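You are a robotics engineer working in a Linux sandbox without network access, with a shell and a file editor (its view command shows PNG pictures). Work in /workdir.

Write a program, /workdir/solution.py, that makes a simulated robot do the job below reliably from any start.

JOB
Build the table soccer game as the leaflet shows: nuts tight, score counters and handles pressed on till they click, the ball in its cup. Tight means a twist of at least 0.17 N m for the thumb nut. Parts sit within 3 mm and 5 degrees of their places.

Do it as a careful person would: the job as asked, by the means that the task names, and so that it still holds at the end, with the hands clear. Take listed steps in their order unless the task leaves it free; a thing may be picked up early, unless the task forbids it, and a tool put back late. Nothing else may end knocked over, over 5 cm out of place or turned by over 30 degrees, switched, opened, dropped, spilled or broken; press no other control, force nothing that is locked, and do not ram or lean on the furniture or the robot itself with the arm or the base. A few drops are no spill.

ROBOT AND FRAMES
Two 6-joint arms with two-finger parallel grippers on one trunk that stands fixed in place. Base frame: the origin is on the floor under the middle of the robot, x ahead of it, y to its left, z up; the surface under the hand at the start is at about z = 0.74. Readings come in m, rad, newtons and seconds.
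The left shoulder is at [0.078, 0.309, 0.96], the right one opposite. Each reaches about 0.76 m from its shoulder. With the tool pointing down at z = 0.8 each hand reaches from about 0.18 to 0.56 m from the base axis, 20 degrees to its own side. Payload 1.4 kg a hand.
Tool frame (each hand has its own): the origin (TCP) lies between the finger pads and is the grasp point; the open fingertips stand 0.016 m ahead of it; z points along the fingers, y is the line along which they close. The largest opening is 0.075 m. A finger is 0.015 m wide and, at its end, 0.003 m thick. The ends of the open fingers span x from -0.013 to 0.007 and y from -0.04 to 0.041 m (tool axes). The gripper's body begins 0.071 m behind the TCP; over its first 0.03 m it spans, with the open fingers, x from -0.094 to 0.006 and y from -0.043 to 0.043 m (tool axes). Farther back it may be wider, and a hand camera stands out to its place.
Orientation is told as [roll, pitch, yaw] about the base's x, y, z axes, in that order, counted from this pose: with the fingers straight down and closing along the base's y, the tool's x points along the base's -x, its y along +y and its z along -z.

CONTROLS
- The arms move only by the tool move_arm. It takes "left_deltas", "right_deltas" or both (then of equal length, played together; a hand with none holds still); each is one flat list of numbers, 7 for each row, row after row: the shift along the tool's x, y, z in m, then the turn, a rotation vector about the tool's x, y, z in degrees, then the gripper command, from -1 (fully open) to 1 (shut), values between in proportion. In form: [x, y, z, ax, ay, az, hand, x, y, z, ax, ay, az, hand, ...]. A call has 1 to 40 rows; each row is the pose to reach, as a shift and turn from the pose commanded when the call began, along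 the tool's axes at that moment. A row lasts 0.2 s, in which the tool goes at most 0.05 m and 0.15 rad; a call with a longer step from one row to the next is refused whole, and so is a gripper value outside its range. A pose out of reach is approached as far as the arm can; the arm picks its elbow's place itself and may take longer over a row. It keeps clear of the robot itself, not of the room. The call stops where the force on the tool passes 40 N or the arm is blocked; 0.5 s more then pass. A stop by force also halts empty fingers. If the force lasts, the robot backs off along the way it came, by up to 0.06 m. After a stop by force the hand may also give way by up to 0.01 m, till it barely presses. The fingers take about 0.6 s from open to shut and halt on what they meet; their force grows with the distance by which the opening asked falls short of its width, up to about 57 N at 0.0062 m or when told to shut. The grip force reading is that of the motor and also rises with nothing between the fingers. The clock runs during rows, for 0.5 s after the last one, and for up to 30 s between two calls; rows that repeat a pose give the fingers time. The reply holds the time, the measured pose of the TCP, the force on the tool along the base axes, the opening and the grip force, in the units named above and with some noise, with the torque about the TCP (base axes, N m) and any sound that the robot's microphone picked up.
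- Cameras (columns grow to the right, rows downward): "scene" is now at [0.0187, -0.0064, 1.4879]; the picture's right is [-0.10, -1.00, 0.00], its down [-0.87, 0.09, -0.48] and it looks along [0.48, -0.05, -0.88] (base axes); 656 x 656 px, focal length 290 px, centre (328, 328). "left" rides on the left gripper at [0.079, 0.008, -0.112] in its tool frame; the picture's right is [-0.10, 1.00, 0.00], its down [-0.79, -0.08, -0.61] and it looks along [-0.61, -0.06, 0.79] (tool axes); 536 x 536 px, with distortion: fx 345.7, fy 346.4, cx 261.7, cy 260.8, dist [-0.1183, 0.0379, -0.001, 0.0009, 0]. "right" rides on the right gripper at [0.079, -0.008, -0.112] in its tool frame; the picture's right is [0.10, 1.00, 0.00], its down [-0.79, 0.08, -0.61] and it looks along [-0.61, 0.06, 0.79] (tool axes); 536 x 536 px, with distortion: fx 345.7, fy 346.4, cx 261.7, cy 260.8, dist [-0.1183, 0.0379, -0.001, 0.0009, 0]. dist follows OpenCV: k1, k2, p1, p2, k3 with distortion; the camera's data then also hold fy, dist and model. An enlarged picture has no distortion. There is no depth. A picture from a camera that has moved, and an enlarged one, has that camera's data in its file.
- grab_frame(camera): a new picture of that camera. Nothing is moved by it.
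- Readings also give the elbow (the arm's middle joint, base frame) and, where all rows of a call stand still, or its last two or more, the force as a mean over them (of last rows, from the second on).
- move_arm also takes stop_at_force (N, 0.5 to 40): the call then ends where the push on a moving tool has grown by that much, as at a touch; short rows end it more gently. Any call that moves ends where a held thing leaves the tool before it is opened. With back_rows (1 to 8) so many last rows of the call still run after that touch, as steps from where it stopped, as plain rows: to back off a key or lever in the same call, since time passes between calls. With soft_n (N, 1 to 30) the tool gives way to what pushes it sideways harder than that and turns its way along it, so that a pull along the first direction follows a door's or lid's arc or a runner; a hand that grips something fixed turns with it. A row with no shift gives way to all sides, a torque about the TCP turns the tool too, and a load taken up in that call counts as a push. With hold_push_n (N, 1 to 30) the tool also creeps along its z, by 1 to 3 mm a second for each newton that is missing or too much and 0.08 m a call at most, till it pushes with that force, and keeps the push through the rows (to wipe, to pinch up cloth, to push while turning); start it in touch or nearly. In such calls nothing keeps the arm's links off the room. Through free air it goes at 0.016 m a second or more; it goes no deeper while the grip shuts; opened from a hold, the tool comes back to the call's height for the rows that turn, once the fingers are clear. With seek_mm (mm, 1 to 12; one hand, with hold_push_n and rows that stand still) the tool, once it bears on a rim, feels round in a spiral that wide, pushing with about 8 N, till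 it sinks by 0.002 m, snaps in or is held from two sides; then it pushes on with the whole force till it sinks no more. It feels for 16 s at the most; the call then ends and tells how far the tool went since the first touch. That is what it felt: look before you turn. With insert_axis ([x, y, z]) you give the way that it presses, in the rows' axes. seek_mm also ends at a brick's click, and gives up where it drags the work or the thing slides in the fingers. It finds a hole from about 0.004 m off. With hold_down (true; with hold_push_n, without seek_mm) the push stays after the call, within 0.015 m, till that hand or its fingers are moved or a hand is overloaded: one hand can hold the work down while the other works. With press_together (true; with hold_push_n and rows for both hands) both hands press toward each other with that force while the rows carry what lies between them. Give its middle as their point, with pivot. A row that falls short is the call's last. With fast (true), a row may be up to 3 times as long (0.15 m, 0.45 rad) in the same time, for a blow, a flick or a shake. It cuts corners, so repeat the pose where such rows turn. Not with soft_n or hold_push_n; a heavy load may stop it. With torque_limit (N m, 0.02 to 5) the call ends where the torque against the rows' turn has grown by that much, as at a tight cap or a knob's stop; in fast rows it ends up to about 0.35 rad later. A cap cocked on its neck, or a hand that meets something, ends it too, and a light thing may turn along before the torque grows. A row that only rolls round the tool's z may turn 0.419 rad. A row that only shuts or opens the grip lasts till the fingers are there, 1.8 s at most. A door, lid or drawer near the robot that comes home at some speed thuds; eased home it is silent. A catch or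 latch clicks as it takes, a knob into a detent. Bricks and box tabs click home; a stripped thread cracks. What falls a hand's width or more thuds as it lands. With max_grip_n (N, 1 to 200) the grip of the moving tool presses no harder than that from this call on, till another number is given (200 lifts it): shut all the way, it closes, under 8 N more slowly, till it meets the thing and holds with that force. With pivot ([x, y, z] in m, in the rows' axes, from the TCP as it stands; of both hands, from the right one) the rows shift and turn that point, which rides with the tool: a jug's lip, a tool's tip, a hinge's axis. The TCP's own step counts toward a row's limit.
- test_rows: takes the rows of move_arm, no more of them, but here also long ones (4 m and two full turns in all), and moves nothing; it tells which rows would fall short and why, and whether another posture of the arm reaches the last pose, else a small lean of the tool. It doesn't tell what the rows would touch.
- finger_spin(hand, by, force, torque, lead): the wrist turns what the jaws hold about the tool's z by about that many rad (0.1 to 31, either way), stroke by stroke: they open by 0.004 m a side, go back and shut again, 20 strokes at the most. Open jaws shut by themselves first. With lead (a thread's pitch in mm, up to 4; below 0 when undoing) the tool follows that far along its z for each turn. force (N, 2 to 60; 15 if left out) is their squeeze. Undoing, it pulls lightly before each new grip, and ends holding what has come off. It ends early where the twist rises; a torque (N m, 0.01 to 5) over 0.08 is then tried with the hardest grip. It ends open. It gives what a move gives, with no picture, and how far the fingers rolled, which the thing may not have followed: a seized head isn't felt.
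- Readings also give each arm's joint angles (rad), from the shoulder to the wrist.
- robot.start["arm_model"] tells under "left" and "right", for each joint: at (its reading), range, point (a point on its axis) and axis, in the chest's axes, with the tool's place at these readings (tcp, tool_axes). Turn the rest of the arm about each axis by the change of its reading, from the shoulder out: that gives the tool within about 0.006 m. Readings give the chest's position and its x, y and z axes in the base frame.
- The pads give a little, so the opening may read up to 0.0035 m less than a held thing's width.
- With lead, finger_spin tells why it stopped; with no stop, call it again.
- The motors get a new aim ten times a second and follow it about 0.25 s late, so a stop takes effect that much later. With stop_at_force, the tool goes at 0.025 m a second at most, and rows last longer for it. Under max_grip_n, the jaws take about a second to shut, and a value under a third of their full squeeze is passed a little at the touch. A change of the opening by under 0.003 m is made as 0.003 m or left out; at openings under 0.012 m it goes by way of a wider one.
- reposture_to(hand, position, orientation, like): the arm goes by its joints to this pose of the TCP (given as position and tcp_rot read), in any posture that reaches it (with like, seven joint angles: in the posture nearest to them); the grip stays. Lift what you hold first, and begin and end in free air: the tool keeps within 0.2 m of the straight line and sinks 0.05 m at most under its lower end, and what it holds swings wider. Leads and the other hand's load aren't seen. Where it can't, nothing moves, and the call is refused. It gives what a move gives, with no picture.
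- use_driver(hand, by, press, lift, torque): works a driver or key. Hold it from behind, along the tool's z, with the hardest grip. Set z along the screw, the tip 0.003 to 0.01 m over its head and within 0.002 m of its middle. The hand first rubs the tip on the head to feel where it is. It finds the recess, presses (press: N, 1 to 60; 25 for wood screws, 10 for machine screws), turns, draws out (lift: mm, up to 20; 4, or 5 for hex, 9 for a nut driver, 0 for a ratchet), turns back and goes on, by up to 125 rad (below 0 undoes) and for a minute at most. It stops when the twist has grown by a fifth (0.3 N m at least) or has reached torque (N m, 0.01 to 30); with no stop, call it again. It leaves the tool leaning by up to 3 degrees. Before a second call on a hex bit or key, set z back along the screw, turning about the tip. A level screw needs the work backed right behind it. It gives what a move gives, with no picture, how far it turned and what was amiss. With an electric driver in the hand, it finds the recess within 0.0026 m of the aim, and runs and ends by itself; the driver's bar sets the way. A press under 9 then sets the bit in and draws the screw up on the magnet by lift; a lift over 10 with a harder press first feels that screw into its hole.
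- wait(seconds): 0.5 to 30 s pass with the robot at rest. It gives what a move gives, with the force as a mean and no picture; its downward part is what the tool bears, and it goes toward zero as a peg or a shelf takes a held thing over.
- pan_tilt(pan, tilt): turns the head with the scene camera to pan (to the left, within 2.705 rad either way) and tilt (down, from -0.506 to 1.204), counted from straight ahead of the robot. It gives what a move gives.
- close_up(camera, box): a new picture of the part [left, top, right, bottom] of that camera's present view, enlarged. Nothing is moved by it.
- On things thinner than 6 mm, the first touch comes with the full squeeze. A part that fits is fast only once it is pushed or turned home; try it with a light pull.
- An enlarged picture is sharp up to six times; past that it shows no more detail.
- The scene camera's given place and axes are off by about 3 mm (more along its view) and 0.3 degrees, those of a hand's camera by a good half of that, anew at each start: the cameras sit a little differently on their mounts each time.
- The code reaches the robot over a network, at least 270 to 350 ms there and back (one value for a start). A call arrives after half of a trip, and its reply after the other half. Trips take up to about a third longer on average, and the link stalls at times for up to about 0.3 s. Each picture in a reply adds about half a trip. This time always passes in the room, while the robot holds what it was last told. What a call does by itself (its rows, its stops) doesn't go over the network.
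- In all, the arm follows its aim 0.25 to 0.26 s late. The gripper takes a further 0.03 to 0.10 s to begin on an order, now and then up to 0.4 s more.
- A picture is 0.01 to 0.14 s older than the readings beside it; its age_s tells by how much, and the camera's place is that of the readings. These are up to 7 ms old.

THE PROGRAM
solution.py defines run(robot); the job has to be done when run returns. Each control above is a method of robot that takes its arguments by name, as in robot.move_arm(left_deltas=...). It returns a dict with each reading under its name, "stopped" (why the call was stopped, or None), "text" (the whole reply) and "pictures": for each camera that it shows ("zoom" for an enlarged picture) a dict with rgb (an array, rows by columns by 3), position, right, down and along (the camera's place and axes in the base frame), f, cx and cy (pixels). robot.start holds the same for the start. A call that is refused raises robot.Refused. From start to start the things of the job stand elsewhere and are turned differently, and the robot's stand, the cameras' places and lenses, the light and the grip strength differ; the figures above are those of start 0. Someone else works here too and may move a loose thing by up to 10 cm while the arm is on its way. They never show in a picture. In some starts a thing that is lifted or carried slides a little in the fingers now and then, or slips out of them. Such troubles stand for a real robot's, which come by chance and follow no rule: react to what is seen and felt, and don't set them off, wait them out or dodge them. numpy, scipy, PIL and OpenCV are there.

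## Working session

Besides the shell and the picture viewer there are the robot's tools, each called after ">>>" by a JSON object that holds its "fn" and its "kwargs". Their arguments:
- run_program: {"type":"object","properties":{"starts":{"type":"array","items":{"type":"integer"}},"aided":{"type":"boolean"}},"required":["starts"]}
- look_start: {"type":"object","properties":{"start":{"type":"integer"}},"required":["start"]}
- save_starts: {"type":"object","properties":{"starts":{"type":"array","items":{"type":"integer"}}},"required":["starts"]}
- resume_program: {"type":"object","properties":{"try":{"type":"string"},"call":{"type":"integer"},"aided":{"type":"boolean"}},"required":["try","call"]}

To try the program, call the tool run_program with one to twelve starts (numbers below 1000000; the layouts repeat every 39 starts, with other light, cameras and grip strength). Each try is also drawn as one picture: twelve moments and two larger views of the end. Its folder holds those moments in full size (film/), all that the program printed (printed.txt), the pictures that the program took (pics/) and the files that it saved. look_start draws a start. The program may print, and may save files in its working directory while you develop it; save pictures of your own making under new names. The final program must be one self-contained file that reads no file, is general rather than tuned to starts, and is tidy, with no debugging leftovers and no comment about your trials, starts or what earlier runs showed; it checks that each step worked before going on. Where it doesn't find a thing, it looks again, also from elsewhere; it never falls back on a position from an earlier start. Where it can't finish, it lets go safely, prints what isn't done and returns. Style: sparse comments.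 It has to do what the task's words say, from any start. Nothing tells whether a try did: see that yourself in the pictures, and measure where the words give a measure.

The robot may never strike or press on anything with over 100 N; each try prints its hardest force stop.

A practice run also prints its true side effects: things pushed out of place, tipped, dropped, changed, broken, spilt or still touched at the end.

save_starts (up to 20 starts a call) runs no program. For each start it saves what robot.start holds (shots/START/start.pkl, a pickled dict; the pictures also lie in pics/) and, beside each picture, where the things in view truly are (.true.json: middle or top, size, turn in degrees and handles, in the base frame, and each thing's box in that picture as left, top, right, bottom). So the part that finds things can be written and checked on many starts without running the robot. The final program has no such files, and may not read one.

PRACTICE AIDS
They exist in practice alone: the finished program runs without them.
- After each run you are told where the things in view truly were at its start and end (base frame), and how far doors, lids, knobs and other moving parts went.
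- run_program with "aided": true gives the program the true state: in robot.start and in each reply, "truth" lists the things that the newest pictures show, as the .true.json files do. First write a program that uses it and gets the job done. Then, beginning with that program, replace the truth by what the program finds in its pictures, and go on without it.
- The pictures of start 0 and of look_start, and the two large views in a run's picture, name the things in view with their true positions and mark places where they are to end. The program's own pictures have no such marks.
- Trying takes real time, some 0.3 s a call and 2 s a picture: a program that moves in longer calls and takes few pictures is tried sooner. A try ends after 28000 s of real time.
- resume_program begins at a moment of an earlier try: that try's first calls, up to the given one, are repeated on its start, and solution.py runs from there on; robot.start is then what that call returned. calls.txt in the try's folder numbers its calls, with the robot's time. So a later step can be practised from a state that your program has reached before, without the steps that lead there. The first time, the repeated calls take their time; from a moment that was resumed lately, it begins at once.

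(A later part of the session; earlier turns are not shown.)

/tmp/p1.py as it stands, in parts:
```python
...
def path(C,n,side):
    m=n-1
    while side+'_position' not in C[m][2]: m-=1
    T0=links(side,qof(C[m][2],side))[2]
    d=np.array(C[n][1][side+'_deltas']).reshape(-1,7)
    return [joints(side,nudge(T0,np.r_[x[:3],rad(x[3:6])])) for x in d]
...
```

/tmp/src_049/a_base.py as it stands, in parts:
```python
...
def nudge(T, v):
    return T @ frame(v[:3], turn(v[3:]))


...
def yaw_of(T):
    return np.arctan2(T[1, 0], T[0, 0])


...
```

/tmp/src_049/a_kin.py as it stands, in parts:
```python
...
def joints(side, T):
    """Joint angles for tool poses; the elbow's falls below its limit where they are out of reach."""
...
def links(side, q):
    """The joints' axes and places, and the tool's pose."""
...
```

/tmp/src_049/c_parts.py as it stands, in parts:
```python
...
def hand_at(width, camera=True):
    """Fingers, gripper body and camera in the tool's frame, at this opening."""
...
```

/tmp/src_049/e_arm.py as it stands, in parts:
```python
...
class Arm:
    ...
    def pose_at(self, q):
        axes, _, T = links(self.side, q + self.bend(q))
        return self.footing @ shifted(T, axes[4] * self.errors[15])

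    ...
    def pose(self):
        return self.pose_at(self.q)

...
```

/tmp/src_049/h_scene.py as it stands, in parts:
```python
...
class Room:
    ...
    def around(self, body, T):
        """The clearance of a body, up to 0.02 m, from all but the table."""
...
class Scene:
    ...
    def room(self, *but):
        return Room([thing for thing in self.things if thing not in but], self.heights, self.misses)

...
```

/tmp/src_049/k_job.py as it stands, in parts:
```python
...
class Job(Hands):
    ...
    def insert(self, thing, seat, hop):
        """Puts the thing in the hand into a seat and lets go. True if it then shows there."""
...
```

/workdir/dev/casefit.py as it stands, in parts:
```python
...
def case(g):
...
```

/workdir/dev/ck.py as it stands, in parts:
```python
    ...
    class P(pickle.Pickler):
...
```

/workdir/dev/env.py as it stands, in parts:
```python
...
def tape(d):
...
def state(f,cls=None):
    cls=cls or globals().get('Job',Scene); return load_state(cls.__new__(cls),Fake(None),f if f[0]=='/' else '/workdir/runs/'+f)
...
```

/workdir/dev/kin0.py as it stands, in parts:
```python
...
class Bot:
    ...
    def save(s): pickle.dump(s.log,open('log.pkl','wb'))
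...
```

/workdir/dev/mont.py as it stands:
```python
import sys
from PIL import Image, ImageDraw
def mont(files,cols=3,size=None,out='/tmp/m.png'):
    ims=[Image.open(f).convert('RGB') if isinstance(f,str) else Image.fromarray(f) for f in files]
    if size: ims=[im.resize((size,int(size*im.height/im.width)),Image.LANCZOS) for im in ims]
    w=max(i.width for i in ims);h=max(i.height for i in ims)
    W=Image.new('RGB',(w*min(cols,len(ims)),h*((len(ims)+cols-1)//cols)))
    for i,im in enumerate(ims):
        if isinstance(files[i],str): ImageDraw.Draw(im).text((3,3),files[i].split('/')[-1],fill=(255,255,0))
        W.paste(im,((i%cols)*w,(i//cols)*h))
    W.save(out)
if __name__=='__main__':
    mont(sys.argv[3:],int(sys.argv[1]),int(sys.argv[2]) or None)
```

```bash
cd /workdir; cat src/e_arm.py; ls runs/049_start83 | head -30; cat dev/rec.py
```

```text
# ---------------------------------------------------------------- moving an arm

STIFFNESS = np.array([80.0, 80.0, 80.0, 10.0, 10.0, 10.0])
FRICTION = rad([[0.28, 0.6, 0.55, 0.3, 0.3, 0.3], [-0.28, -0.9, -0.6, -0.4, -0.3, -0.3]])
SAG = rad([0, 0.05, 0.05, 0.38, 0.38, 0.38])
FLEX = 0.066
USUAL = np.r_[np.zeros(13), rad(-0.85), -0.002, -0.002]
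RUN_UP = rad([0.7, 1.0, 1.0, 1.0, 1.0, 1.0])
OPEN = 0.075
TIGHT = 0.28
PAD = np.array([-0.005, 0, 0.012])
LIMB = Body([box(-45, 300, -50, 50, -50, 80)], step=100)


class Trouble(Exception):
    pass


def divided(aims, limit):
    """The arms' commands, with more put in wherever a row would be longer than the limit allows."""
    paths, counts = {arm: [arm.aim, *path] for arm, path in aims.items()}, 1
    for arm, path in paths.items():
        poses = [links(arm.side, q)[2] for q in path]
        steps = np.array([gap(a, b) for a, b in zip(poses, poses[1:])]).reshape(-1, 2, 3)
        counts = np.maximum(counts, np.ceil((norm(steps, axis=2) / limit).max(1)).astype(int))
    return {arm: [q for a, b, n in zip(path, path[1:], counts) for q in np.linspace(a, b, n + 1)[1:]] for arm, path in paths.items()}


def drive(aims, **options):
    """Plays joint commands on one or both arms. False if the move was cut short."""
    aims = divided(aims, np.array([0.047, 0.14]) * (3 if options.get("fast") else 1))
    for i in range(0, len(next(iter(aims.values()))), 40):
        rows = {arm.side + "_deltas": arm.rows(path[i:i + 40]) for arm, path in aims.items()}
        robot = next(iter(aims)).robot
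        try:
            reply = robot.move_arm(**rows, **options)
        except robot.Refused as refusal:
            raise Trouble(f"a move was refused: {refusal}")
        short = "out of reach" in reply["text"]
        for arm, path in aims.items():
            arm.read(reply)
            arm.aim = path[i:i + 40][-1]
            if reply["stopped"] or short:
                arm.aim, arm.exact = arm.q, False
        if reply["stopped"] or short:
            return False
    return True


def camera_pose(picture):
    u, _, v = np.linalg.svd(np.array([picture["right"], picture["down"], picture["along"]]).T)
    return frame(picture["position"], u @ v)


class Arm:
    """One arm. Poses are true ones; q holds joint readings, and aim the joint angles last commanded.

    errors: six joint offsets, the camera's shift and turn, the base's tilt and height, the wrist's offset.
    """

    def __init__(self, robot, side):
        self.robot, self.side = robot, side
        self.errors = USUAL
        self.friction = FRICTION.copy()
        self.opening, self.shade, self.clicks = OPEN, WOOD, 0
        self.lens = robot.start["pictures"][side]
        self.read(robot.start)
        self.aim, self.exact = self.q, False
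        self.mount = inv(links(side, self.q)[2]) @ camera_pose(self.lens)

    def read(self, reply):
        R = Rotation.from_euler("xyz", reply[self.side + "_tcp_rot"]).as_matrix() @ DOWN
        self.q = joints(self.side, frame(reply[self.side + "_position"], R))
        self.width = reply[self.side + "_grip_width"]
        self.reply = reply
        self.clicks += any(sound in str(reply.get("heard")) for sound in ("snap", "click"))

    def bend(self, q):
        return self.errors[:6] + SAG * weight_torques(*links(self.side, q))

    @property
    def footing(self):
        return frame(BASE[self.side] + Z * self.errors[14], turn([*self.errors[12:14], 0])) @ frame(-BASE[self.side])

    def pose_at(self, q):
        axes, _, T = links(self.side, q + self.bend(q))
        return self.footing @ shifted(T, axes[4] * self.errors[15])

    def reading_for(self, T):
        T = inv(self.footing) @ T
        axes = links(self.side, joints(self.side, T))[0]
        q = joints(self.side, shifted(T, -axes[4] * self.errors[15]))
        return q - self.bend(q - self.errors[:6])

    def slack(self, T):
        """How far the nearest joint stays from its limit, in rad."""
        q = joints(self.side, inv(self.footing) @ T)
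        straight = q[..., 2] - BEND - max(self.errors[2], 0)
        q = q - self.errors[:6]
        room = np.minimum(q - LOW, HIGH - q)
        room[..., 2] = np.minimum(0.4 * (straight - 0.4), HIGH[2] - q[..., 2])
        return room.min(-1)

    def spacing(self, T, opening=OPEN):
        """How far the hand stays from the arm's own mount, as the robot reckons it, up to 0.05 m."""
        opening, result = np.broadcast_to(opening, T.shape[:-2]), np.full(T.shape[:-2], 0.05)
        near = T[..., 0, 3] < 0.4
        if near.any():
            result[near] = spacing(self.side, joints(self.side, inv(self.footing) @ T[near]) - self.errors[:6], opening[near])
        return np.minimum(result, 0.05)

    def handy(self, T, slack, opening=OPEN):
        return (self.slack(T) > slack) & (self.spacing(T, opening) > 0.012)

    @property
    def pose(self):
        return self.pose_at(self.q)

    @property
    def strained(self):
        """The pose while it presses: the links then give, too."""
        return self.pose_at(self.q - FLEX * (self.aim - self.q))

    @property
    def eye(self):
        return nudge(self.mount, self.errors[6:12])

    @property
    def hand(self):
        return hand_at(round(self.width / MM))

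    def paced(self, path, pace=1.0):
        """Rows along a joint path that start and end gently."""
        path = [q for a, b in zip(path, path[1:]) for q in np.linspace(a, b, int(np.abs(b - a).max() / 0.2) + 1, False)] + [path[-1]]
        poses = [links(self.side, q)[2] for q in path]
        steps = np.array([gap(a, b) for a, b in zip(poses, poses[1:])])
        cost = np.max([norm(steps[:, :3], axis=1) / 0.04, norm(steps[:, 3:], axis=1) / 0.115,
                       np.abs(np.diff(path, axis=0)).max(1) / 0.16], 0)
        s = np.r_[0, np.cumsum(cost / pace + 1e-9)]
        for n in itertools.count(2):
            speed = np.minimum(1, np.minimum(np.arange(1, n + 1) * 0.45, (np.arange(n, 0, -1) - 0.55) * 0.4))
            if speed.sum() >= s[-1]:
                at = np.cumsum(speed) * s[-1] / speed.sum()
                return list(np.array([np.interp(at, s, joint) for joint in np.transpose(path)]).T)

    def line(self, A, B, pace=1.0):
        step = np.r_[B[:3, 3] - A[:3, 3], rotvec(A[:3, :3].T @ B[:3, :3])]
        n = 2 + int(norm(step[:3]) / 0.02 + norm(step[3:]) / 0.1)
        return self.paced([self.reading_for(frame(A[:3, 3] + t * step[:3], A[:3, :3] @ turn(t * step[3:])))
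                           for t in np.linspace(0, 1, n)], pace)

    def leading(self, path):
        """Commands that run ahead of a path by what friction holds each joint back."""
        last, ahead, aims = self.q, np.clip(self.aim - self.q, *self.friction[::-1] * 1.3), []
        for q in path:
            moving = np.abs(q - last) > rad(0.04)
            ahead = np.where(moving, np.where(q > last, *self.friction), ahead)
            last = np.where(moving, q, last)
            aims.append(last + ahead)
        return aims

    def rows(self, aims):
        start = links(self.side, self.aim)[2]
        steps = np.array([gap(start, links(self.side, q)[2]) for q in aims])
        grip = np.full(len(aims), np.clip(1 - 2 * self.opening / OPEN, -1, 1))
        return np.c_[steps[:, :3], np.degrees(steps[:, 3:]), grip].ravel().tolist()

    def send(self, aims, **options):
        return drive({self: aims}, **options)

    def anchor(self):
        """Makes the commanded pose known again after a move that was cut short."""
        T = links(self.side, self.q)[2]
        try:
            reply = self.robot.reposture_to(
                hand=self.side, position=T[:3, 3].tolist(), like=self.reply[self.side + "_joint angles"],
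                orientation=Rotation.from_matrix(T[:3, :3] @ DOWN).as_euler("xyz").tolist())
        except self.robot.Refused:
            return
        self.aim, self.exact = self.q, True
        self.read(reply)

    def effort(self, q, force):
        """How far the commands must lie beyond a posture for the fingertips to exert this force."""
        axes, at, T = links(self.side, q + self.bend(q))
        return np.sum(np.cross(put(T, PAD) - at, force) * axes, 1) / STIFFNESS

    def strength(self, T, way):
        """The hardest push along a way whose commands stay within what the arm accepts."""
        q = self.reading_for(T)
        start, effort = links(self.side, q)[2], self.effort(q, way)
        lag = gap(start, links(self.side, q + effort)[2])
        for force in min(0.096 / norm(lag[:3]), 0.38 / norm(lag[3:]), 40) * np.array([1, 0.85, 0.7, 0.5]):
            aim = q + effort * force
            if min((aim - LOW).min(), (HIGH - aim).min(), aim[2] - BEND - 0.1) > 0.02 and spacing(self.side, aim[None], OPEN) > 0.01:
                return force
        return 0.0

    def follow(self, path, rest=1, free=True, **options):
        before = ([self.q] * 3 + path)[-4]
        aims = self.leading(path)
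        done = self.send(aims + aims[-1:] * rest, **options)
        if done and free and rest:
            slid = path[-1] - before
            for way, sign in enumerate((1, -1)):
                seen = (sign * slid > rad(0.15)) & (sign * slid < rad(2.5))
                lag = FRICTION[way] + np.clip(self.aim - self.q - FRICTION[way], -rad(0.6), rad(0.6))
                self.friction[way] += 0.3 * seen * (lag - self.friction[way])
        return done

    def ramp(self, aim, rows=3, **options):
        """Shifts the commands evenly, in at least so many rows."""
        rows = max(rows, int(np.abs(aim - self.aim).max() / 0.04) + 1)
        return self.send(list(np.linspace(self.aim, aim, rows + 1)[1:]), **options)

    def relax(self):
        self.ramp(self.q, 2)

    def glide(self, T, pace=1.0, **options):
        return self.follow(self.line(self.pose, T, pace), **options)

    def peck(self, T, way, depth=0.0, back=0.009):
        """Draws back and comes up to a pose along a line, and on by a depth. Every joint comes from the
        same side each time, so that friction repeats itself."""
        steps = np.r_[np.linspace(-back, -0.002, 6), np.arange(-0.0005, depth, 0.0015), depth]
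        path = np.array([self.reading_for(shifted(T, way * s)) for s in steps])
        run = path[5] - path[0]
        extra = np.where(run < -rad(0.1), -1, 1) * np.maximum(RUN_UP - np.abs(run), 0)
        path -= np.outer(np.clip(1 - np.arange(len(path)) / 5, 0, 1) ** 1.3, extra)
        clear = self.pose
        clear = shifted(clear, way * min((T[:3, 3] - clear[:3, 3]) @ way - back, 0))
        lead_in = self.paced([self.q, self.reading_for(clear), path[0]], 0.3)
        return self.follow(lead_in + list(path), 2, free=False)

    def grip(self, opening, **options):
        self.opening = opening
        return self.send([self.aim], **options)

    def shut(self, **options):
        """Closes the fingers, and waits till they stand still."""
        self.opening = 0
        self.send([(self.aim + self.q) / 2], **options)
        for _ in range(4):
            before = self.width
            self.send([self.aim])
            if before - self.width < MM:
                return

    def holding(self):
        self.shut()
        return self.width > 0.002

    def bear(self, path, force):
        """Commands that follow a path while the fingertips exert a force."""
        return [aim + self.effort(q, force) for aim, q in zip(self.leading(path), path)]

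    def twist(self, path, push, lags):
        """Grips a nut, turns it along a path and lets go. Gives the twist that a firm try met, and whether the grip slipped.

        A nut that runs freely is turned on with a light grip, which gives way before the work would turn.
        """
        self.shut(max_grip_n=57)
        width, twist, held = self.width, 0.0, 0.02 < self.width < 0.028
        for at in range(2, 10 * held, 2):
            aims = self.bear(path[at - 1:at + 1], push)
            held = self.send(aims + aims[-1:] * 2) and self.width > width - 0.002
            lag = np.degrees(self.q - self.aim)[5]
            twist = held * rad(lag - min(np.median(lags), 1.2)) * STIFFNESS[5]
            log("    try", at, "lag %.2f twist %.2f width %.1f" % (lag, twist, self.width * 1000), self.reply[self.side + "_grasp_force"], self.reply[self.side + "_ft_torque"])
            if held and twist < 0.1:
                lags.append(lag)
                self.send(self.bear(self.paced(path[at:], 1.6), push), fast=True, max_grip_n=18, torque_limit=0.4)
                log("    run lag %.2f width %.1f" % (np.degrees(self.q - self.aim)[5], self.width * 1000), self.reply[self.side + "_grasp_force"], self.reply[self.side + "_ft_torque"])
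            if not 0.1 <= twist <= TIGHT:
                break
        self.relax()
        self.grip(0.042)
        if not self.exact:
            self.anchor()
        return twist, not held

    def lifted(self, T, rise):
        """This pose raised, and drawn in or pushed out as far as the arm's reach and its column demand."""
        T = shifted(T, Z * rise)
        for _ in range(25):
            q, outward = self.reading_for(T), unit((put(T, -HAND) - BASE[self.side]) * [1, 1, 0])
            if self.spacing(T, max(self.opening, self.width)) < 0.007:
                T = shifted(T, (outward + X) * 0.002)
            elif q[2] - BEND < 0.42 or q[3] > HIGH[3] - 0.02:
                T = shifted(T, outward * -0.004)
            else:
                break
        return T

    def shaft(self, low, high):
        """The postures on the way up from one pose to another."""
        rises = np.arange(0.02, high[2, 3] - low[2, 3] - 0.01, 0.02)
        return [self.reading_for(T) for T in (low, *(self.lifted(low, rise) for rise in rises), high)]

    def bulk(self):
        """The bodies that make up this arm where it stands."""
        axes, at, T = links(self.side, self.q + self.bend(self.q))
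        limbs = [frame(a, np.transpose([unit(b - a), axes[1], np.cross(unit(b - a), axes[1])]))
                 for a, b in (at[1:3], at[2:4])]
        return [(self.hand, T, 8 * MM)] + [(LIMB, L, 8 * MM) for L in limbs]

    def snap(self, points=None, margin=12):
        """An enlarged picture that takes in these points, or the whole view."""
        lens, size = self.lens, len(self.lens["rgb"])
        middle, half = np.full(2, size / 2), size / 2
        if points is not None:
            q = put(inv(self.pose @ self.eye), points)
            xy = np.clip(q[:, :2] / np.maximum(q[:, 2:], 0.01), -1, 1)
            r2 = np.sum(xy ** 2, 1, keepdims=True)
            uv = xy * (1 + lens["dist"][0] * r2 + lens["dist"][1] * r2 ** 2) * lens["f"] + [lens["cx"], lens["cy"]]
            low, high = np.clip(uv.min(0) - margin, 0, size), np.clip(uv.max(0) + margin, 0, size)
            half = max((high - low).max() / 2, size / 10)
            middle = np.clip((low + high) / 2, half, size - half)
        box = np.clip(np.r_[middle - half, middle + half], 0, size).round().tolist()
        picture = self.robot.close_up(camera=self.side, box=box)["pictures"]["zoom"]
        self.q = joints(self.side, camera_pose(picture) @ inv(self.mount))
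        return picture

    def viewpoints(self, target, distance, slants=(0, 15, 30, 45, 55), yaws=range(-180, 180, 15)):
        """Tool poses from which the camera sees a point clear of the fingers, the handiest first."""
        ray = np.array([-np.sin(rad(18)), 0, np.cos(rad(18))])
        R = np.array([turn(Z * rad(yaw)) @ turn(Y * rad(18 - slant)) @ DOWN for slant in slants for yaw in yaws])
        T = np.tile(np.eye(4), (len(R), 1, 1))
        T[:, :3, :3], T[:, :3, 3] = R, target - R @ (ray * distance + self.mount[:3, 3])
        cost = norm((joints(self.side, T) - self.q) * [1.5, 1, 1, 1, 1, 1], axis=1)
        cost += np.repeat(slants, len(yaws)) / 25
        T = T[np.argsort(cost)]
        return T[self.handy(T, 0.08)]
calls.txt
film
film.png
fits.pkl
log.txt
pics
printed.txt
solution.py
state0061.pkl
state0088.pkl
state0179.pkl
state0206.pkl
state0232.pkl
state0283.pkl
state0335.pkl
state0359.pkl
state0404.pkl
state0550.pkl
state0831.pkl
state0917.pkl
state1108.pkl
state1198.pkl
tape00.pkl
tape01.pkl
tape02.pkl
tape03.pkl
tape04.pkl
tape05.pkl
tape06.pkl
tape07.pkl


# ======================== dev recorder
import pickle, time as _time, traceback
np.set_printoptions(precision=2, suppress=True, linewidth=190)


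class Tape:
    def __init__(s, robot):
        s.r, s.start, s.Refused, s.n, s.t = robot, robot.start, robot.Refused, 0, 0.0
        s.f = getattr(robot, 'replay', False) is not True; s.k = 0
        s.keep('start', {}, robot.start); _TAPE[0] = s

    def keep(s, name, k, r, rgb=False):
        if s.f:
            if isinstance(r, dict):
                r = dict(r, pictures={c: {a: b for a, b in p.items() if a != 'rgb' or rgb} for c, p in r.get('pictures', {}).items()})
            with open(f'tape{s.k // 150:02d}.pkl', 'ab') as f: pickle.dump((name, k, r), f)
            s.k += 1

    def __getattr__(s, name):
        def call(**k):
            try:
                r = getattr(s.r, name)(**k)
            except s.Refused as e:
                s.keep(name, k, str(e)); log('REFUSED', name, e); raise
            s.n += 1; s.t = r.get('time', s.t); s.keep(name, k, r)
            if r.get('stopped'): log('STOPPED', name, r['stopped'])
            if 'out of reach' in r.get('text', ''): log([l for l in r['text'].split('\n') if 'out of reach' in l])
            for key in r:
                if 'sound' in key or 'heard' in key: log(key, r[key])
            return r
        return call


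def mmd(g): return np.r_[np.asarray(g[:3]) * 1000, np.degrees(g[3:])]
def truth(r, name): return [t for t in r.get('truth', []) if name in t['name']]
_TAPE = [None]
def log(*a):
    t = _TAPE[0]
    if t is not None and t.f:
        with open('log.txt', 'a') as f: print(f'[{t.n} {t.t:.0f}s]', *a, file=f)
    else: print(*a)
```

```bash
cd /workdir; sed -n 530,556p runs/049_start83/calls.txt | cut -c1-260; cat dev/env.py; ls runs/049_start83/film
```

```text
530 1130.6 s close_up
531 1135.1 s move_arm
532 1138.5 s move_arm
533 1139.6 s move_arm
534 1140.6 s move_arm
535 1142.2 s move_arm
536 1149.2 s move_arm
537 1150.4 s move_arm
538 1151.8 s move_arm
539 1152.9 s reposture_to
540 1153.2 s close_up
541 1153.6 s close_up
542 1158.2 s move_arm
543 1161.6 s move_arm
544 1163.1 s move_arm
545 1164.1 s move_arm
546 1165.8 s move_arm
547 1167.0 s move_arm
548 1168.2 s move_arm
549 1168.5 s close_up
550 1168.9 s close_up
551 1176.7 s move_arm
552 1181.6 s move_arm
553 1181.9 s close_up
554 1183.3 s move_arm
555 1184.9 s move_arm
556 1188.3 s move_arm
import sys,glob,json,pickle,os,time
sys.path.insert(0,'/workdir/dev')
from PIL import Image
from mont import mont
for _f in sorted(glob.glob('/workdir/src/*.py'))+['/workdir/dev/rec.py','/workdir/dev/ck.py']: exec(compile(open(_f).read(),_f,'exec'))
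def tape(d):
    out=[]
    for g in sorted(glob.glob(d+'/tape*.pkl')):
        f=open(g,'rb')
        while True:
            try: out.append(pickle.load(f))
            except Exception: break
    for c,p in out[0][2]['pictures'].items():
        if os.path.exists(f'{d}/pics/000_{c}.png'): p['rgb']=np.array(Image.open(f'{d}/pics/000_{c}.png').convert('RGB'))
    pics=iter(sorted((p for p in glob.glob(d+'/pics/*_zoom.png')),key=lambda p:int(os.path.basename(p).split('_')[0])))
    for name,k,r in out:
        if name=='close_up' and isinstance(r,dict): r['pictures']['zoom']['file']=next(pics,None)
    return out
def rgb(p): return dict(p,rgb=np.array(Image.open(p['file']).convert('RGB')))
class End(BaseException): pass
class Replay:
    replay=True
    class Refused(Exception): pass
    def __init__(s,d,stop=None): s.T=tape(d); s.start=s.T[0][2]; s.i=0; s.stop=stop; s.warned=False
    def __getattr__(s,name):
        def call(**k):
            s.i+=1
            if s.i>=len(s.T) or s.i==s.stop: raise End()
            n,k0,r=s.T[s.i]
            if n!=name: print('DIVERGED at',s.i,n,name); raise End()
            if isinstance(r,str): raise s.Refused(r)
            if n=='close_up': r=dict(r,pictures={'zoom':rgb(r['pictures']['zoom'])})
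            return r
        return call
def draw(view,items,k=1):
    im=cv2.resize(view.image,None,fx=k,fy=k,interpolation=cv2.INTER_CUBIC)
    for n,(B,T) in enumerate(items):
        i,_=B.seen(put(inv(T),view.pose[:3,3])); i=i[put(inv(view.pose)@T,B.p[i])[:,2]>0.02]
        a=(view.pixels(put(T,B.p[i]-B.dir[i]*B.length[i,None]*.3))+.5)*k-.5; b=(view.pixels(put(T,B.p[i]+B.dir[i]*B.length[i,None]*.3))+.5)*k-.5
        for p,q in zip(a,b):
            if np.abs(np.r_[p,q]).max()<5000: cv2.line(im,tuple((p*16).astype(int)),tuple((q*16).astype(int)),[(0,255,255),(255,0,255),(255,255,0)][n%3],1,cv2.LINE_AA,4)
    return im
class Fake:
    replay=True
    class Refused(Exception): pass
    def __init__(s,start): s.start=start
def state(f,cls=None):
    cls=cls or globals().get('Job',Scene); return load_state(cls.__new__(cls),Fake(None),f if f[0]=='/' else '/workdir/runs/'+f)
def up(m,k=1.2): return cv2.resize(np.ascontiguousarray(np.uint8(np.clip(m,0,255))[::-1,::-1]),None,fx=k,fy=k)
def topview(S,k=1.2):
    im=np.zeros(GRID+(3,)); im[S.table]=(90,80,60); im[...,0]+=S.heights*650
    for t in S.things: im[footprint([(t.body,t.pose)])]={CASE:(0,120,0),RACK:(120,90,0),GOAL:(255,255,255),RAIL:(200,0,200),NUT:(0,255,255),HANDLE:(0,0,0),BALL:(255,200,0),RING:(150,150,150)}.get(t.kind,(255,60,60) if 'red' in t.kind.name else (60,60,255))
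    return up(im,k)
KINDS={k.name:k for k in (*LOOSE,*RODS,CASE,RACK)}
def fits(run):
    out=[]; jp={}; f=open(f'/workdir/runs/{run}/fits.pkl','rb')
    while True:
        try: r=pickle.load(f)
        except Exception: return out
        for v in r['views']: v['jpg']=jp.setdefault(v['vid'],v['jpg'])
        out.append(r)
def mkview(d):
    v=View.__new__(View); v.image=np.ascontiguousarray(cv2.imdecode(d['jpg'],1)[...,::-1]); v.pose,v.f,v.centre=d['pose'],d['f'],d['centre']; v.size=np.array(v.image.shape[1::-1])
    v.screens=[(hand_at(round(d['width']/MM),False),inv(v.pose)@d['tool'],2*MM)]; return v
00_0s.png
01_86s.png
02_155s.png
03_326s.png
04_534s.png
05_925s.png
06_1139s.png
07_1565s.png
08_1974s.png
09_2718s.png
10_3204s.png
11_3685s.png
```

```bash
cd /workdir; cat > /tmp/c1.py <<'E'
import sys; sys.path.insert(0,'/workdir/dev')
from env import *
run,a,b=sys.argv[1],int(sys.argv[2]),int(sys.argv[3])
T=tape('/workdir/runs/'+run)
n=0
for name,k,r in T[1:]:
    if isinstance(r,str): print('refused',name,r); continue
    n+=1
    if a<=n<=b:
        if name=='close_up': print(n,name,k['camera'],os.path.basename(r['pictures']['zoom']['file'] or '')); continue
        for side in ('left','right'):
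            if side+'_deltas' in k or k.get('hand')==side:
                d=np.array(k.get(side+'_deltas',[0]*7)).reshape(-1,7)
                print(n,round(r['time'],1),name[:4],side,len(d),'g%.2f'%d[-1,6],{x:y for x,y in k.items() if 'deltas' not in x and x not in('position','like','orientation','hand')},np.round(np.array(r[side+'_position'])*1000),np.round(np.degrees(r[side+'_tcp_rot'])),'F',r[side+'_contact_force'],'w',r[side+'_grip_width'],r[side+'_grasp_force'],r.get('heard') or '',(r['stopped'] or '')[:60])
E
OMP_NUM_THREADS=1 python3 /tmp/c1.py 049_start83 490 566
```

```text
490 close_up right 542_zoom.png
491 1052.7 move right 17 g-0.12 {'fast': True} [ 533. -233.  845.] [ -1.  -3. 125.] F [1.2, 0.6, -1.1] w 0.0422 0.0  
492 1056.1 move right 13 g-0.12 {} [ 532. -231.  839.] [ -1.  -3. 126.] F [-0.7, -0.2, 0.9] w 0.0422 0.1  
493 1057.6 move right 1 g1.00 {'max_grip_n': 57} [ 533. -231.  839.] [ -1.  -3. 125.] F [0.2, 0.7, 1.9] w 0.0238 51.8  
494 1058.6 move right 1 g1.00 {} [ 533. -231.  839.] [ -1.  -3. 125.] F [0.5, 0.2, 0.5] w 0.0238 52.0  
495 1060.2 move right 4 g1.00 {} [ 532. -231.  838.] [ -1.  -4. 114.] F [-5.0, -0.6, 0.7] w 0.0238 52.2  
496 1065.7 move right 23 g1.00 {'fast': True, 'max_grip_n': 18, 'torque_limit': 0.4} [ 527. -224.  836.] [   2.   -9. -102.] F [4.5, -0.9, 1.6] w 0.0238 15.9  
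497 1066.9 move right 2 g1.00 {} [ 526. -225.  836.] [   2.  -10. -102.] F [-2.5, -0.1, -2.2] w 0.0238 15.9  
498 1068.1 move right 1 g-0.12 {} [ 527. -224.  837.] [   3.  -10. -102.] F [-3.4, -0.8, -0.5] w 0.0418 0.0  
499 close_up right 551_zoom.png
500 close_up right 552_zoom.png
501 1073.3 move right 17 g-0.12 {'fast': True} [ 532. -232.  843.] [ -1.  -4. 125.] F [4.1, 0.8, -0.7] w 0.0418 0.0  
502 1076.8 move right 13 g-0.12 {} [ 532. -231.  838.] [ -1.  -3. 126.] F [-0.4, 0.0, 0.5] w 0.0418 0.0  
503 1078.3 move right 1 g1.00 {'max_grip_n': 57} [ 533. -232.  837.] [ -1.  -3. 126.] F [-0.8, -0.8, -0.9] w 0.024 52.2  
504 1079.3 move right 1 g1.00 {} [ 533. -232.  837.] [ -1.  -3. 126.] F [-0.2, -0.9, 1.5] w 0.024 52.6  
505 1080.9 move right 4 g1.00 {} [ 532. -232.  837.] [ -1.  -4. 114.] F [-5.4, -1.7, 1.0] w 0.024 51.5  
506 1086.4 move right 23 g1.00 {'fast': True, 'max_grip_n': 18, 'torque_limit': 0.4} [ 526. -223.  834.] [   2.   -9. -102.] F [-0.9, -0.1, 0.1] w 0.0241 16.3  
507 1087.6 move right 2 g1.00 {} [ 526. -224.  834.] [   2.   -9. -102.] F [-2.2, 0.7, -0.3] w 0.024 15.6  
508 1088.8 move right 1 g-0.12 {} [ 526. -224.  834.] [   2.   -9. -102.] F [-1.5, -0.5, 0.0] w 0.0417 0.1  
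509 close_up right 562_zoom.png
510 close_up right 563_zoom.png
511 1094.2 move right 17 g-0.12 {'fast': True} [ 532. -232.  844.] [ -1.  -4. 125.] F [3.2, 0.3, 0.5] w 0.0417 0.1  
512 1097.7 move right 13 g-0.12 {} [ 532. -229.  839.] [ -1.  -3. 126.] F [0.0, 0.0, 1.5] w 0.0417 0.1  
513 1098.7 move right 1 g1.00 {'max_grip_n': 57} [ 531. -230.  838.] [ -1.  -3. 125.] F [-1.4, -1.2, -0.7] w 0.0236 53.0  
514 1099.7 move right 1 g1.00 {} [ 531. -230.  838.] [ -1.  -3. 125.] F [-0.9, -0.9, 0.2] w 0.0236 51.9  
515 1101.3 move right 4 g1.00 {} [ 530. -231.  837.] [ -1.  -3. 114.] F [-1.6, -1.5, 1.2] w 0.0236 52.0  
516 1106.7 move right 23 g1.00 {'fast': True, 'max_grip_n': 18, 'torque_limit': 0.4} [ 523. -223.  834.] [   2.  -10. -102.] F [0.9, 0.2, -0.1] w 0.0235 15.0  
517 1108.0 move right 2 g1.00 {} [ 524. -225.  834.] [   2.  -10. -102.] F [-2.5, -0.4, -0.2] w 0.0235 14.7  
518 1109.2 move right 1 g-0.12 {} [ 524. -224.  834.] [   2.  -10. -102.] F [0.1, -0.7, -0.3] w 0.0423 0.1  
519 close_up right 572_zoom.png
520 close_up right 573_zoom.png
521 1114.4 move right 17 g-0.12 {'fast': True} [ 530. -231.  844.] [ -1.  -3. 125.] F [1.0, 0.6, -0.7] w 0.0423 0.1  
522 1117.9 move right 13 g-0.12 {} [ 530. -229.  838.] [ -1.  -3. 126.] F [-1.0, -0.3, 0.7] w 0.0423 0.0  
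523 1119.4 move right 1 g1.00 {'max_grip_n': 57} [ 530. -230.  838.] [ -1.  -3. 125.] F [-0.1, 0.0, 0.4] w 0.024 52.2  
524 1120.4 move right 1 g1.00 {} [ 530. -230.  838.] [ -1.  -3. 126.] F [-0.5, -0.9, -1.1] w 0.024 52.0  
525 1122.0 move right 4 g1.00 {} [ 529. -231.  838.] [ -1.  -3. 114.] F [-4.0, -1.3, -0.3] w 0.024 52.6  
526 1127.4 move right 23 g1.00 {'fast': True, 'max_grip_n': 18, 'torque_limit': 0.4} [ 523. -224.  835.] [   2.  -10. -102.] F [1.7, 0.0, -0.7] w 0.0236 14.7  
527 1128.7 move right 2 g1.00 {} [ 523. -225.  835.] [   2.  -10. -102.] F [0.2, -0.1, 0.5] w 0.0236 14.7  
528 1129.9 move right 1 g-0.12 {} [ 522. -224.  835.] [   2.  -10. -102.] F [-1.3, -0.2, -0.3] w 0.0417 0.1  
529 close_up right 582_zoom.png
530 close_up right 583_zoom.png
531 1135.1 move right 17 g-0.12 {'fast': True} [ 530. -232.  844.] [ -1.  -3. 125.] F [2.6, 0.3, 0.2] w 0.0417 0.0  
532 1138.5 move right 13 g-0.12 {} [ 529. -229.  839.] [ -1.  -3. 125.] F [0.0, -0.6, -0.3] w 0.0417 0.1  
533 1139.6 move right 1 g1.00 {'max_grip_n': 57} [ 528. -230.  839.] [ -1.  -3. 126.] F [-0.5, -0.2, -0.9] w 0.024 51.7  
534 1140.6 move right 1 g1.00 {} [ 528. -229.  839.] [ -1.  -3. 126.] F [-1.8, -0.8, 0.3] w 0.024 52.1  
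535 1142.2 move right 4 g1.00 {} [ 528. -230.  839.] [ -2.  -3. 114.] F [-2.2, -0.9, -0.4] w 0.024 52.2  
536 1149.2 move right 23 g1.00 {'fast': True, 'max_grip_n': 18, 'torque_limit': 0.4} [ 524. -212.  835.] [   3.   -7. -102.] F [0.0, -0.5, 0.2] w 0.0 11.0  stopped in row 23 (right hand): the held thing left the tool
537 1150.4 move right 2 g1.00 {} [ 524. -213.  835.] [   3.   -7. -102.] F [0.0, 0.3, 0.6] w 0.0 10.3  
538 1151.8 move right 1 g-0.12 {} [ 522. -213.  835.] [   2.   -7. -102.] F [-1.0, -0.3, 0.8] w 0.0423 0.1  
539 1152.9 repo right 1 g0.00 {} [ 522. -212.  836.] [   2.   -7. -102.] F [0.7, 0.0, 0.5] w 0.0423 0.0  
540 close_up right 594_zoom.png
541 close_up right 595_zoom.png
542 1158.2 move right 17 g-0.12 {'fast': True} [ 519. -237.  842.] [ -0.  -4. 126.] F [-1.9, -0.4, -0.9] w 0.0423 0.0  
543 1161.6 move right 13 g-0.12 {} [ 522. -235.  835.] [ -1.  -3. 126.] F [-0.8, -0.4, 0.7] w 0.0423 0.0  
544 1163.1 move right 1 g1.00 {'max_grip_n': 57} [ 516. -239.  835.] [  1.  -3. 126.] F [1.8, -0.5, 4.0] w 0.0202 52.2  
545 1164.1 move right 1 g1.00 {} [ 516. -239.  835.] [  1.  -3. 126.] F [-1.3, 1.0, 4.8] w 0.0202 51.8  
546 1165.8 move right 4 g1.00 {} [ 513. -240.  835.] [  1.  -3. 115.] F [-3.6, -1.3, 0.4] w 0.0199 52.5  
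547 1167.0 move right 2 g1.00 {} [ 511. -242.  836.] [  1.  -3. 115.] F [4.8, -0.5, 5.8] w 0.0197 52.3  
548 1168.2 move right 1 g-0.12 {} [ 512. -242.  835.] [  1.  -3. 115.] F [1.9, 0.3, 0.9] w 0.0417 0.1  
549 close_up right 603_zoom.png
550 close_up right 604_zoom.png
551 1176.7 move right 22 g-0.12 {} [ 290. -426.  974.] [-4.  0.  6.] F [1.4, -0.7, 1.4] w 0.0417 0.1  
552 1181.6 move left 20 g-1.00 {} [326. 232. 818.] [ 2.  1. 75.] F [0.6, 0.5, 0.9] w 0.0745 0.1  
553 close_up left 607_zoom.png
554 1183.3 move left 1 g-0.09 {} [325. 233. 817.] [ 2.  1. 75.] F [-0.3, 0.6, 1.3] w 0.0405 0.1  
555 1184.9 move left 4 g-0.09 {} [326. 233. 779.] [ 2. -0. 75.] F [-0.4, 0.0, 0.9] w 0.0405 0.0  
556 1188.3 move left 13 g-0.09 {} [326. 234. 770.] [ 2. -0. 75.] F [0.3, 0.7, 1.1] w 0.0405 0.0  
557 close_up left 611_zoom.png
558 1194.0 move left 22 g-0.09 {} [324. 235. 758.] [ 2. -1. 75.] F [-0.2, -0.5, 0.7] w 0.0405 0.1  
559 1195.7 move left 1 g1.00 {'max_grip_n': 30} [324. 236. 758.] [ 2. -1. 75.] F [1.1, -0.3, 0.3] w 0.0241 31.1  
560 1196.8 move left 1 g1.00 {} [324. 235. 758.] [ 2. -1. 75.] F [0.6, 0.5, -0.7] w 0.0241 30.7  
561 1205.7 move left 40 g1.00 {} [257. -15. 864.] [ -2.   1. -98.] F [-2.1, 3.9, -0.6] w 0.0241 30.5  
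562 1207.3 move left 4 g1.00 {} [257. -16. 855.] [ -1.   1. -98.] F [0.3, -0.3, 0.8] w 0.0241 30.5  
563 close_up left 618_zoom.png
564 close_up left 619_zoom.png
565 1209.4 move left 1 g1.00 {} [257. -16. 854.] [ -2.   1. -98.] F [-0.8, 1.3, 0.1] w 0.0241 30.3  
566 1210.4 move left 1 g1.00 {} [257. -16. 854.] [ -2.   1. -98.] F [-1.4, 1.1, -0.5] w 0.0241 30.2  
```

```bash
cd /workdir; cat > /tmp/m1.py <<'E'
import sys; sys.path.insert(0,'/workdir/dev')
from PIL import Image, ImageDraw
import numpy as np, glob
run=sys.argv[1]; names=sys.argv[2].split(','); S=int(sys.argv[3]) if len(sys.argv)>3 else 420; g=float(sys.argv[4]) if len(sys.argv)>4 else 0.7
cols=min(len(names),max(1,1700//S)); rows=(len(names)+cols-1)//cols
M=Image.new('RGB',(cols*S,rows*S))
for i,n in enumerate(names):
    f=(glob.glob(f'/workdir/runs/{run}/pics/{int(n):03d}_zoom.png') or glob.glob(f'/workdir/runs/{run}/pics/{int(n):03d}_*.png'))[0]
    im=Image.open(f).convert('RGB').resize((S,S),Image.LANCZOS)
    im=Image.fromarray(np.uint8(255*(np.array(im)/255.)**g))
    ImageDraw.Draw(im).text((4,4),n,fill=(255,255,0))
    M.paste(im,(i%cols*S,i//cols*S))
M.save('/tmp/m.png')
E
python3 /tmp/m1.py 049_start83 551,562,594,603,552,563,595,604,618,607,611,619
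```

```text
(no output)
```

View /tmp/m.png

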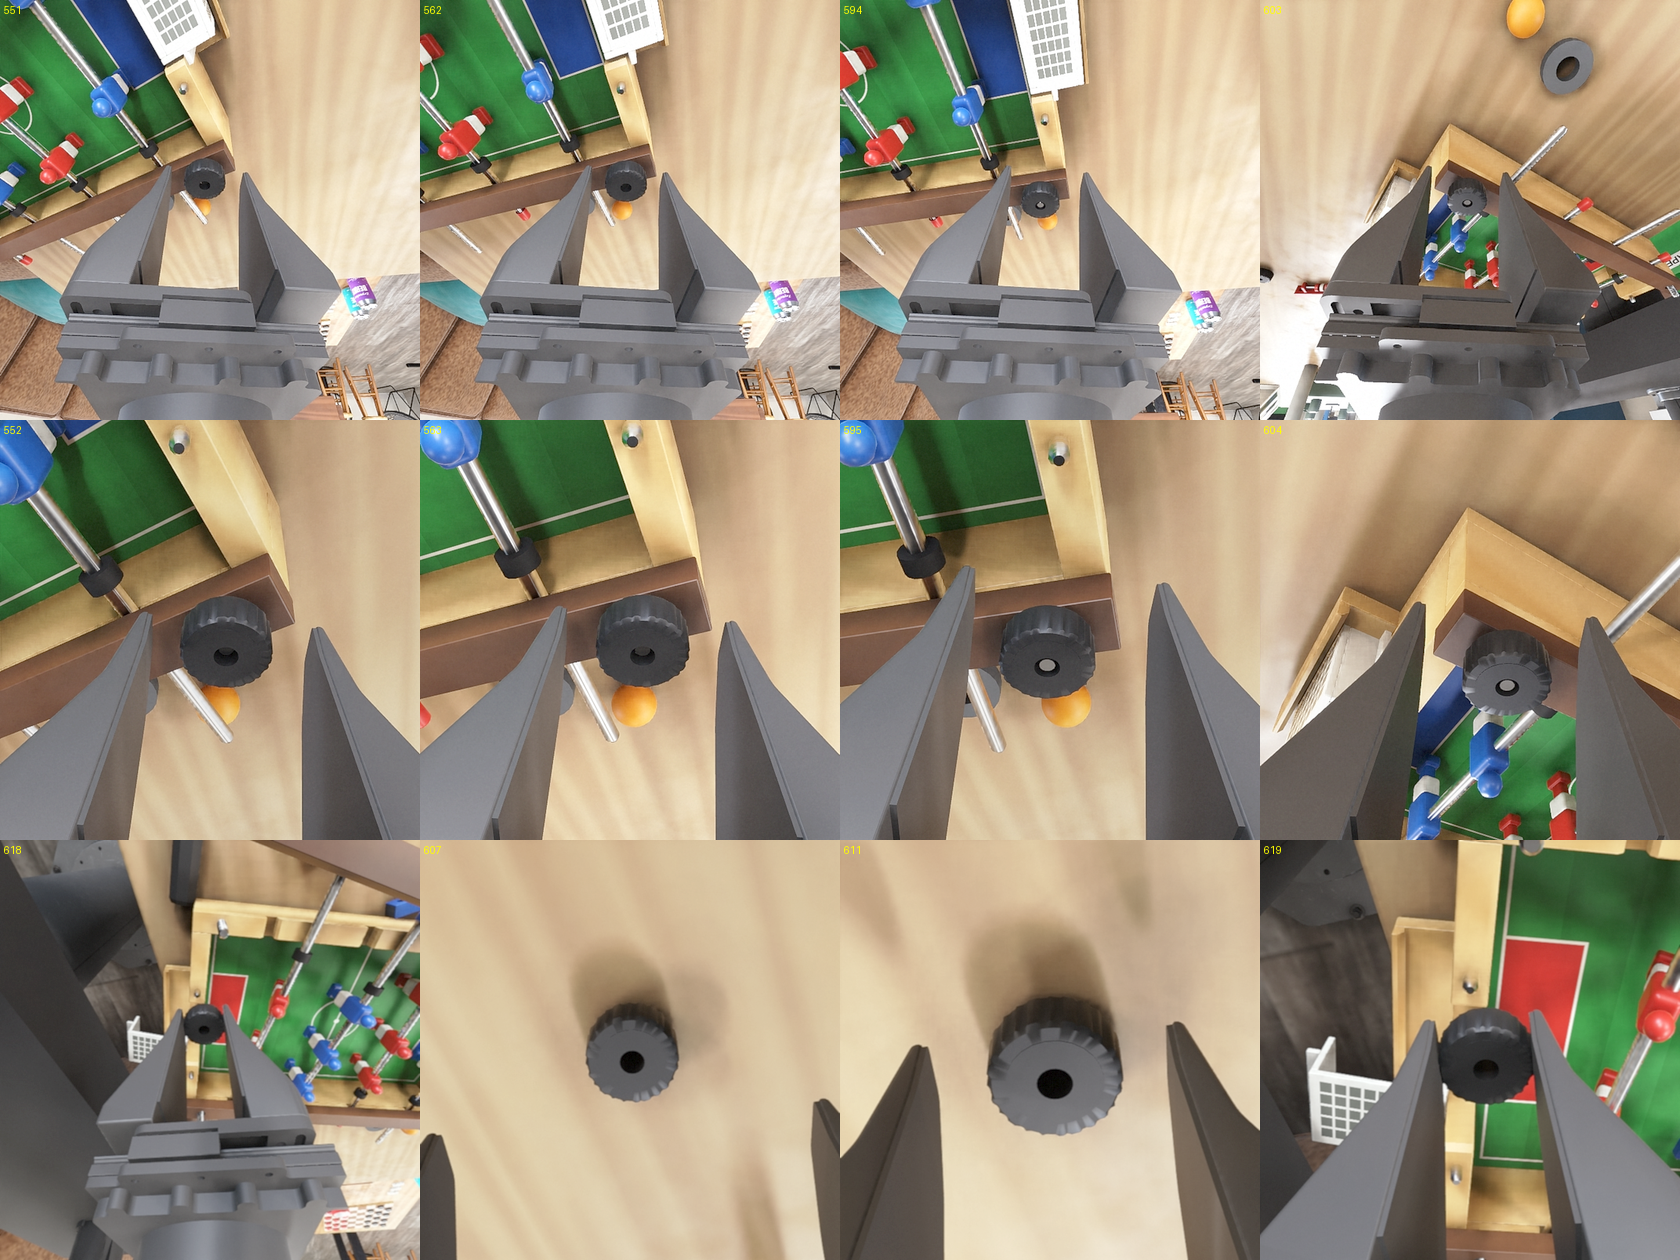

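```bash
cd /workdir; cat > /tmp/c2.py <<'E'
import sys; sys.path.insert(0,'/workdir/dev')
from env import *
for n in ('0404','0550'):
    S=state(f'049_start83/state{n}.pkl')
    print(n,'case',S.case.pose[:3,3]*1000,np.degrees(yaw_of(S.case.pose)))
    for t in S.things: print('   ',t.kind.name,(t.pose[:3,3]*1000).round(), bool(t.base))
T=tape('/workdir/runs/049_start83')
ok=[x for x in T[1:] if not isinstance(x[2],str)]
for n in (551,552,561):
    name,k,r=ok[n-1]; print(n,r['text'][:700])
arm=S.right
name,k,r=ok[550]
d=np.array(k['right_deltas']).reshape(-1,7)
start=links('right',arm.aim)[2]
for row in d:
    Tt=nudge(start,np.r_[row[:3],np.radians(row[3:6])]); P=arm.pose_at(joints('right',Tt))
    print((P[:3,3]*1000).round(), round(S.room().around(hand_at(42),P)*1000,1))
E
OMP_NUM_THREADS=1 python3 /tmp/c2.py; ls runs/049_start83/pics | sed -n '610,640p' | tr '\n' ' '
```

```text
0404 case [ 369.72 -190.43  740.16] 15.448179265532612
    case [ 370. -190.  740.] False
    rack [419. 427. 740.] False
    blue attack rod [ 337. -198.  794.] True
    blue defense rod [ 467. -164.  793.] True
    red defense rod [ 274. -218.  795.] True
    red attack rod [ 404. -182.  795.] True
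    thumb nut [665.  69. 746.] False
    goal [ 518. -149.  774.] True
    ring [ 450. -321.  745.] False
    ball [ 495. -334.  751.] False
    thumb nut [ 372. -376.  746.] False
    handle [350.  58. 750.] False
    red score counter [572.  88. 747.] False
    handle [488. 106. 750.] False
    handle [261.  60. 750.] False
    side rail [ 347. -103.  803.] True
    handle [422. 122. 750.] False
    blue score counter [458. -16. 747.] False
    goal [ 221. -232.  774.] True
    thumb nut [412. 200. 746.] False
    side rail [ 393. -276.  804.] True
    thumb nut [334. 236. 746.] False
0550 case [ 374.52 -132.7   740.34] -7.728699452978099
    case [ 375. -133.  740.] False
    rack [419. 427. 740.] False
    blue attack rod [ 341. -127.  794.] True
    blue defense rod [ 474. -147.  793.] True
    red defense rod [ 277. -120.  796.] True
    red attack rod [ 410. -139.  794.] True
    thumb nut [665.  69. 746.] False
    goal [ 527. -153.  773.] True
    ring [ 450. -321.  745.] False
    ball [ 495. -334.  751.] False
    thumb nut [ 494. -239.  817.] True
    handle [350.  58. 750.] False
    red score counter [572.  88. 747.] False
    handle [488. 106. 750.] False
    handle [261.  60. 750.] False
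    side rail [388. -44. 804.] True
    handle [422. 122. 750.] False
    blue score counter [458. -16. 747.] False
    goal [ 222. -113.  775.] True
    thumb nut [412. 200. 746.] False
    side rail [ 363. -221.  803.] True
    thumb nut [334. 236. 746.] False
551 time: 1176.7
left_position: [0.2743, 0.422, 0.9701]
left_tcp_rot: [-0.006, 0.036, 0.006]
left_contact_force: [-0.9, -0.4, -0.5]
left_ft_torque: [0.02, 0.0, 0.05]
left_grip_width: 0.034
left_grasp_force: 0.0
left_joint angles: [-0.436, 0.086, 0.0, 1.784, 1.309, 1.581, -0.431]
left_elbow: [0.0979, 0.3183, 1.2231]
right_position: [0.2905, -0.4257, 0.9743]
right_tcp_rot: [-0.068, 0.001, 0.103]
right_contact_force: [1.4, -0.7, 1.4]
right_ft_torque: [0.05, 0.01, 0.0]
right_grip_width: 0.0417
right_grasp_force: 0.1
right_joint angles: [-0.382, 0.075, 0.0, 1.772, 1.262, 1.632, -0.485]
right_elbow: [0.0969, -0.3151, 1.2229]
right joints allow a turn about the tool's z of: [2.618, -1.571]
chest positi
552 time: 1181.6
left_position: [0.3257, 0.2325, 0.8178]
left_tcp_rot: [0.03, 0.011, 1.302]
left_contact_force: [0.6, 0.5, 0.9]
left_mean force: [0.38, 0.53, 1.26]
left_ft_torque: [-0.03, 0.03, 0.01]
left_grip_width: 0.0745
left_grasp_force: 0.1
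left_joint angles: [0.087, 0.265, 0.0, 2.22, 0.688, 1.566, 1.389]
left_elbow: [0.1488, 0.2921, 1.2147]
right_position: [0.2902, -0.4257, 0.9742]
right_tcp_rot: [-0.068, 0.002, 0.101]
right_contact_force: [1.8, -0.4, 0.5]
right_mean force: [1.87, -0.32, 0.55]
right_ft_torque: [-0.01, -0.01, 0.03]
right_grip_width: 0.0417
right_grasp_force: 0.2
right_joint angles: [-0.382, 0.075, 0.0, 1.773, 1.262, 1.632, -0.485]
right_elbow: [0.0969, -0.3151, 1.2229]
left
561 time: 1205.7
left_position: [0.2569, -0.0152, 0.8638]
left_tcp_rot: [-0.032, 0.024, -1.71]
left_contact_force: [-2.1, 3.9, -0.6]
left_ft_torque: [-0.01, 0.0, 0.02]
left_grip_width: 0.0241
left_grasp_force: 30.5
left_joint angles: [1.079, 0.621, 0.0, 1.48, 1.079, 1.56, -0.632]
left_elbow: [0.142, 0.1471, 1.175]
right_position: [0.2891, -0.4257, 0.974]
right_tcp_rot: [-0.068, 0.003, 0.1]
right_contact_force: [0.8, -0.3, 1.0]
right_ft_torque: [-0.01, -0.03, 0.04]
right_grip_width: 0.0417
right_grasp_force: 0.1
right_joint angles: [-0.384, 0.073, 0.0, 1.775, 1.264, 1.632, -0.483]
right_elbow: [0.0969, -0.3151, 1.2229]
left joints allow a turn about the tool's z of: [1.396, -2.793]
chest position
[ 506. -254.  853.] 15.9
[ 506. -253.  871.] 20.0
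[ 506. -253.  876.] 20.0
[ 497. -267.  876.] 20.0
[ 489. -283.  884.] 20.0
[ 479. -299.  893.] 20.0
[ 467. -315.  901.] 20.0
[ 456. -330.  909.] 20.0
[ 443. -343.  916.] 20.0
[ 430. -356.  923.] 20.0
[ 416. -367.  930.] 20.0
[ 402. -377.  936.] 20.0
[ 387. -386.  942.] 20.0
[ 373. -394.  948.] 20.0
[ 358. -401.  953.] 20.0
[ 343. -407.  957.] 20.0
[ 329. -411.  961.] 20.0
[ 314. -415.  965.] 20.0
[ 300. -418.  968.] 20.0
[ 287. -420.  971.] 20.0
[ 279. -421.  972.] 20.0
[ 277. -421.  972.] 20.0
542_zoom.png 551_zoom.json 551_zoom.png 552_zoom.json 552_zoom.png 562_zoom.json 562_zoom.png 563_zoom.json 563_zoom.png 572_zoom.json 572_zoom.png 573_zoom.json 573_zoom.png 582_zoom.json 582_zoom.png 583_zoom.json 583_zoom.png 594_zoom.json 594_zoom.png 595_zoom.json 595_zoom.png 603_zoom.json 603_zoom.png 604_zoom.json 604_zoom.png 607_zoom.json 607_zoom.png 611_zoom.json 611_zoom.png 618_zoom.json 618_zoom.png 
```

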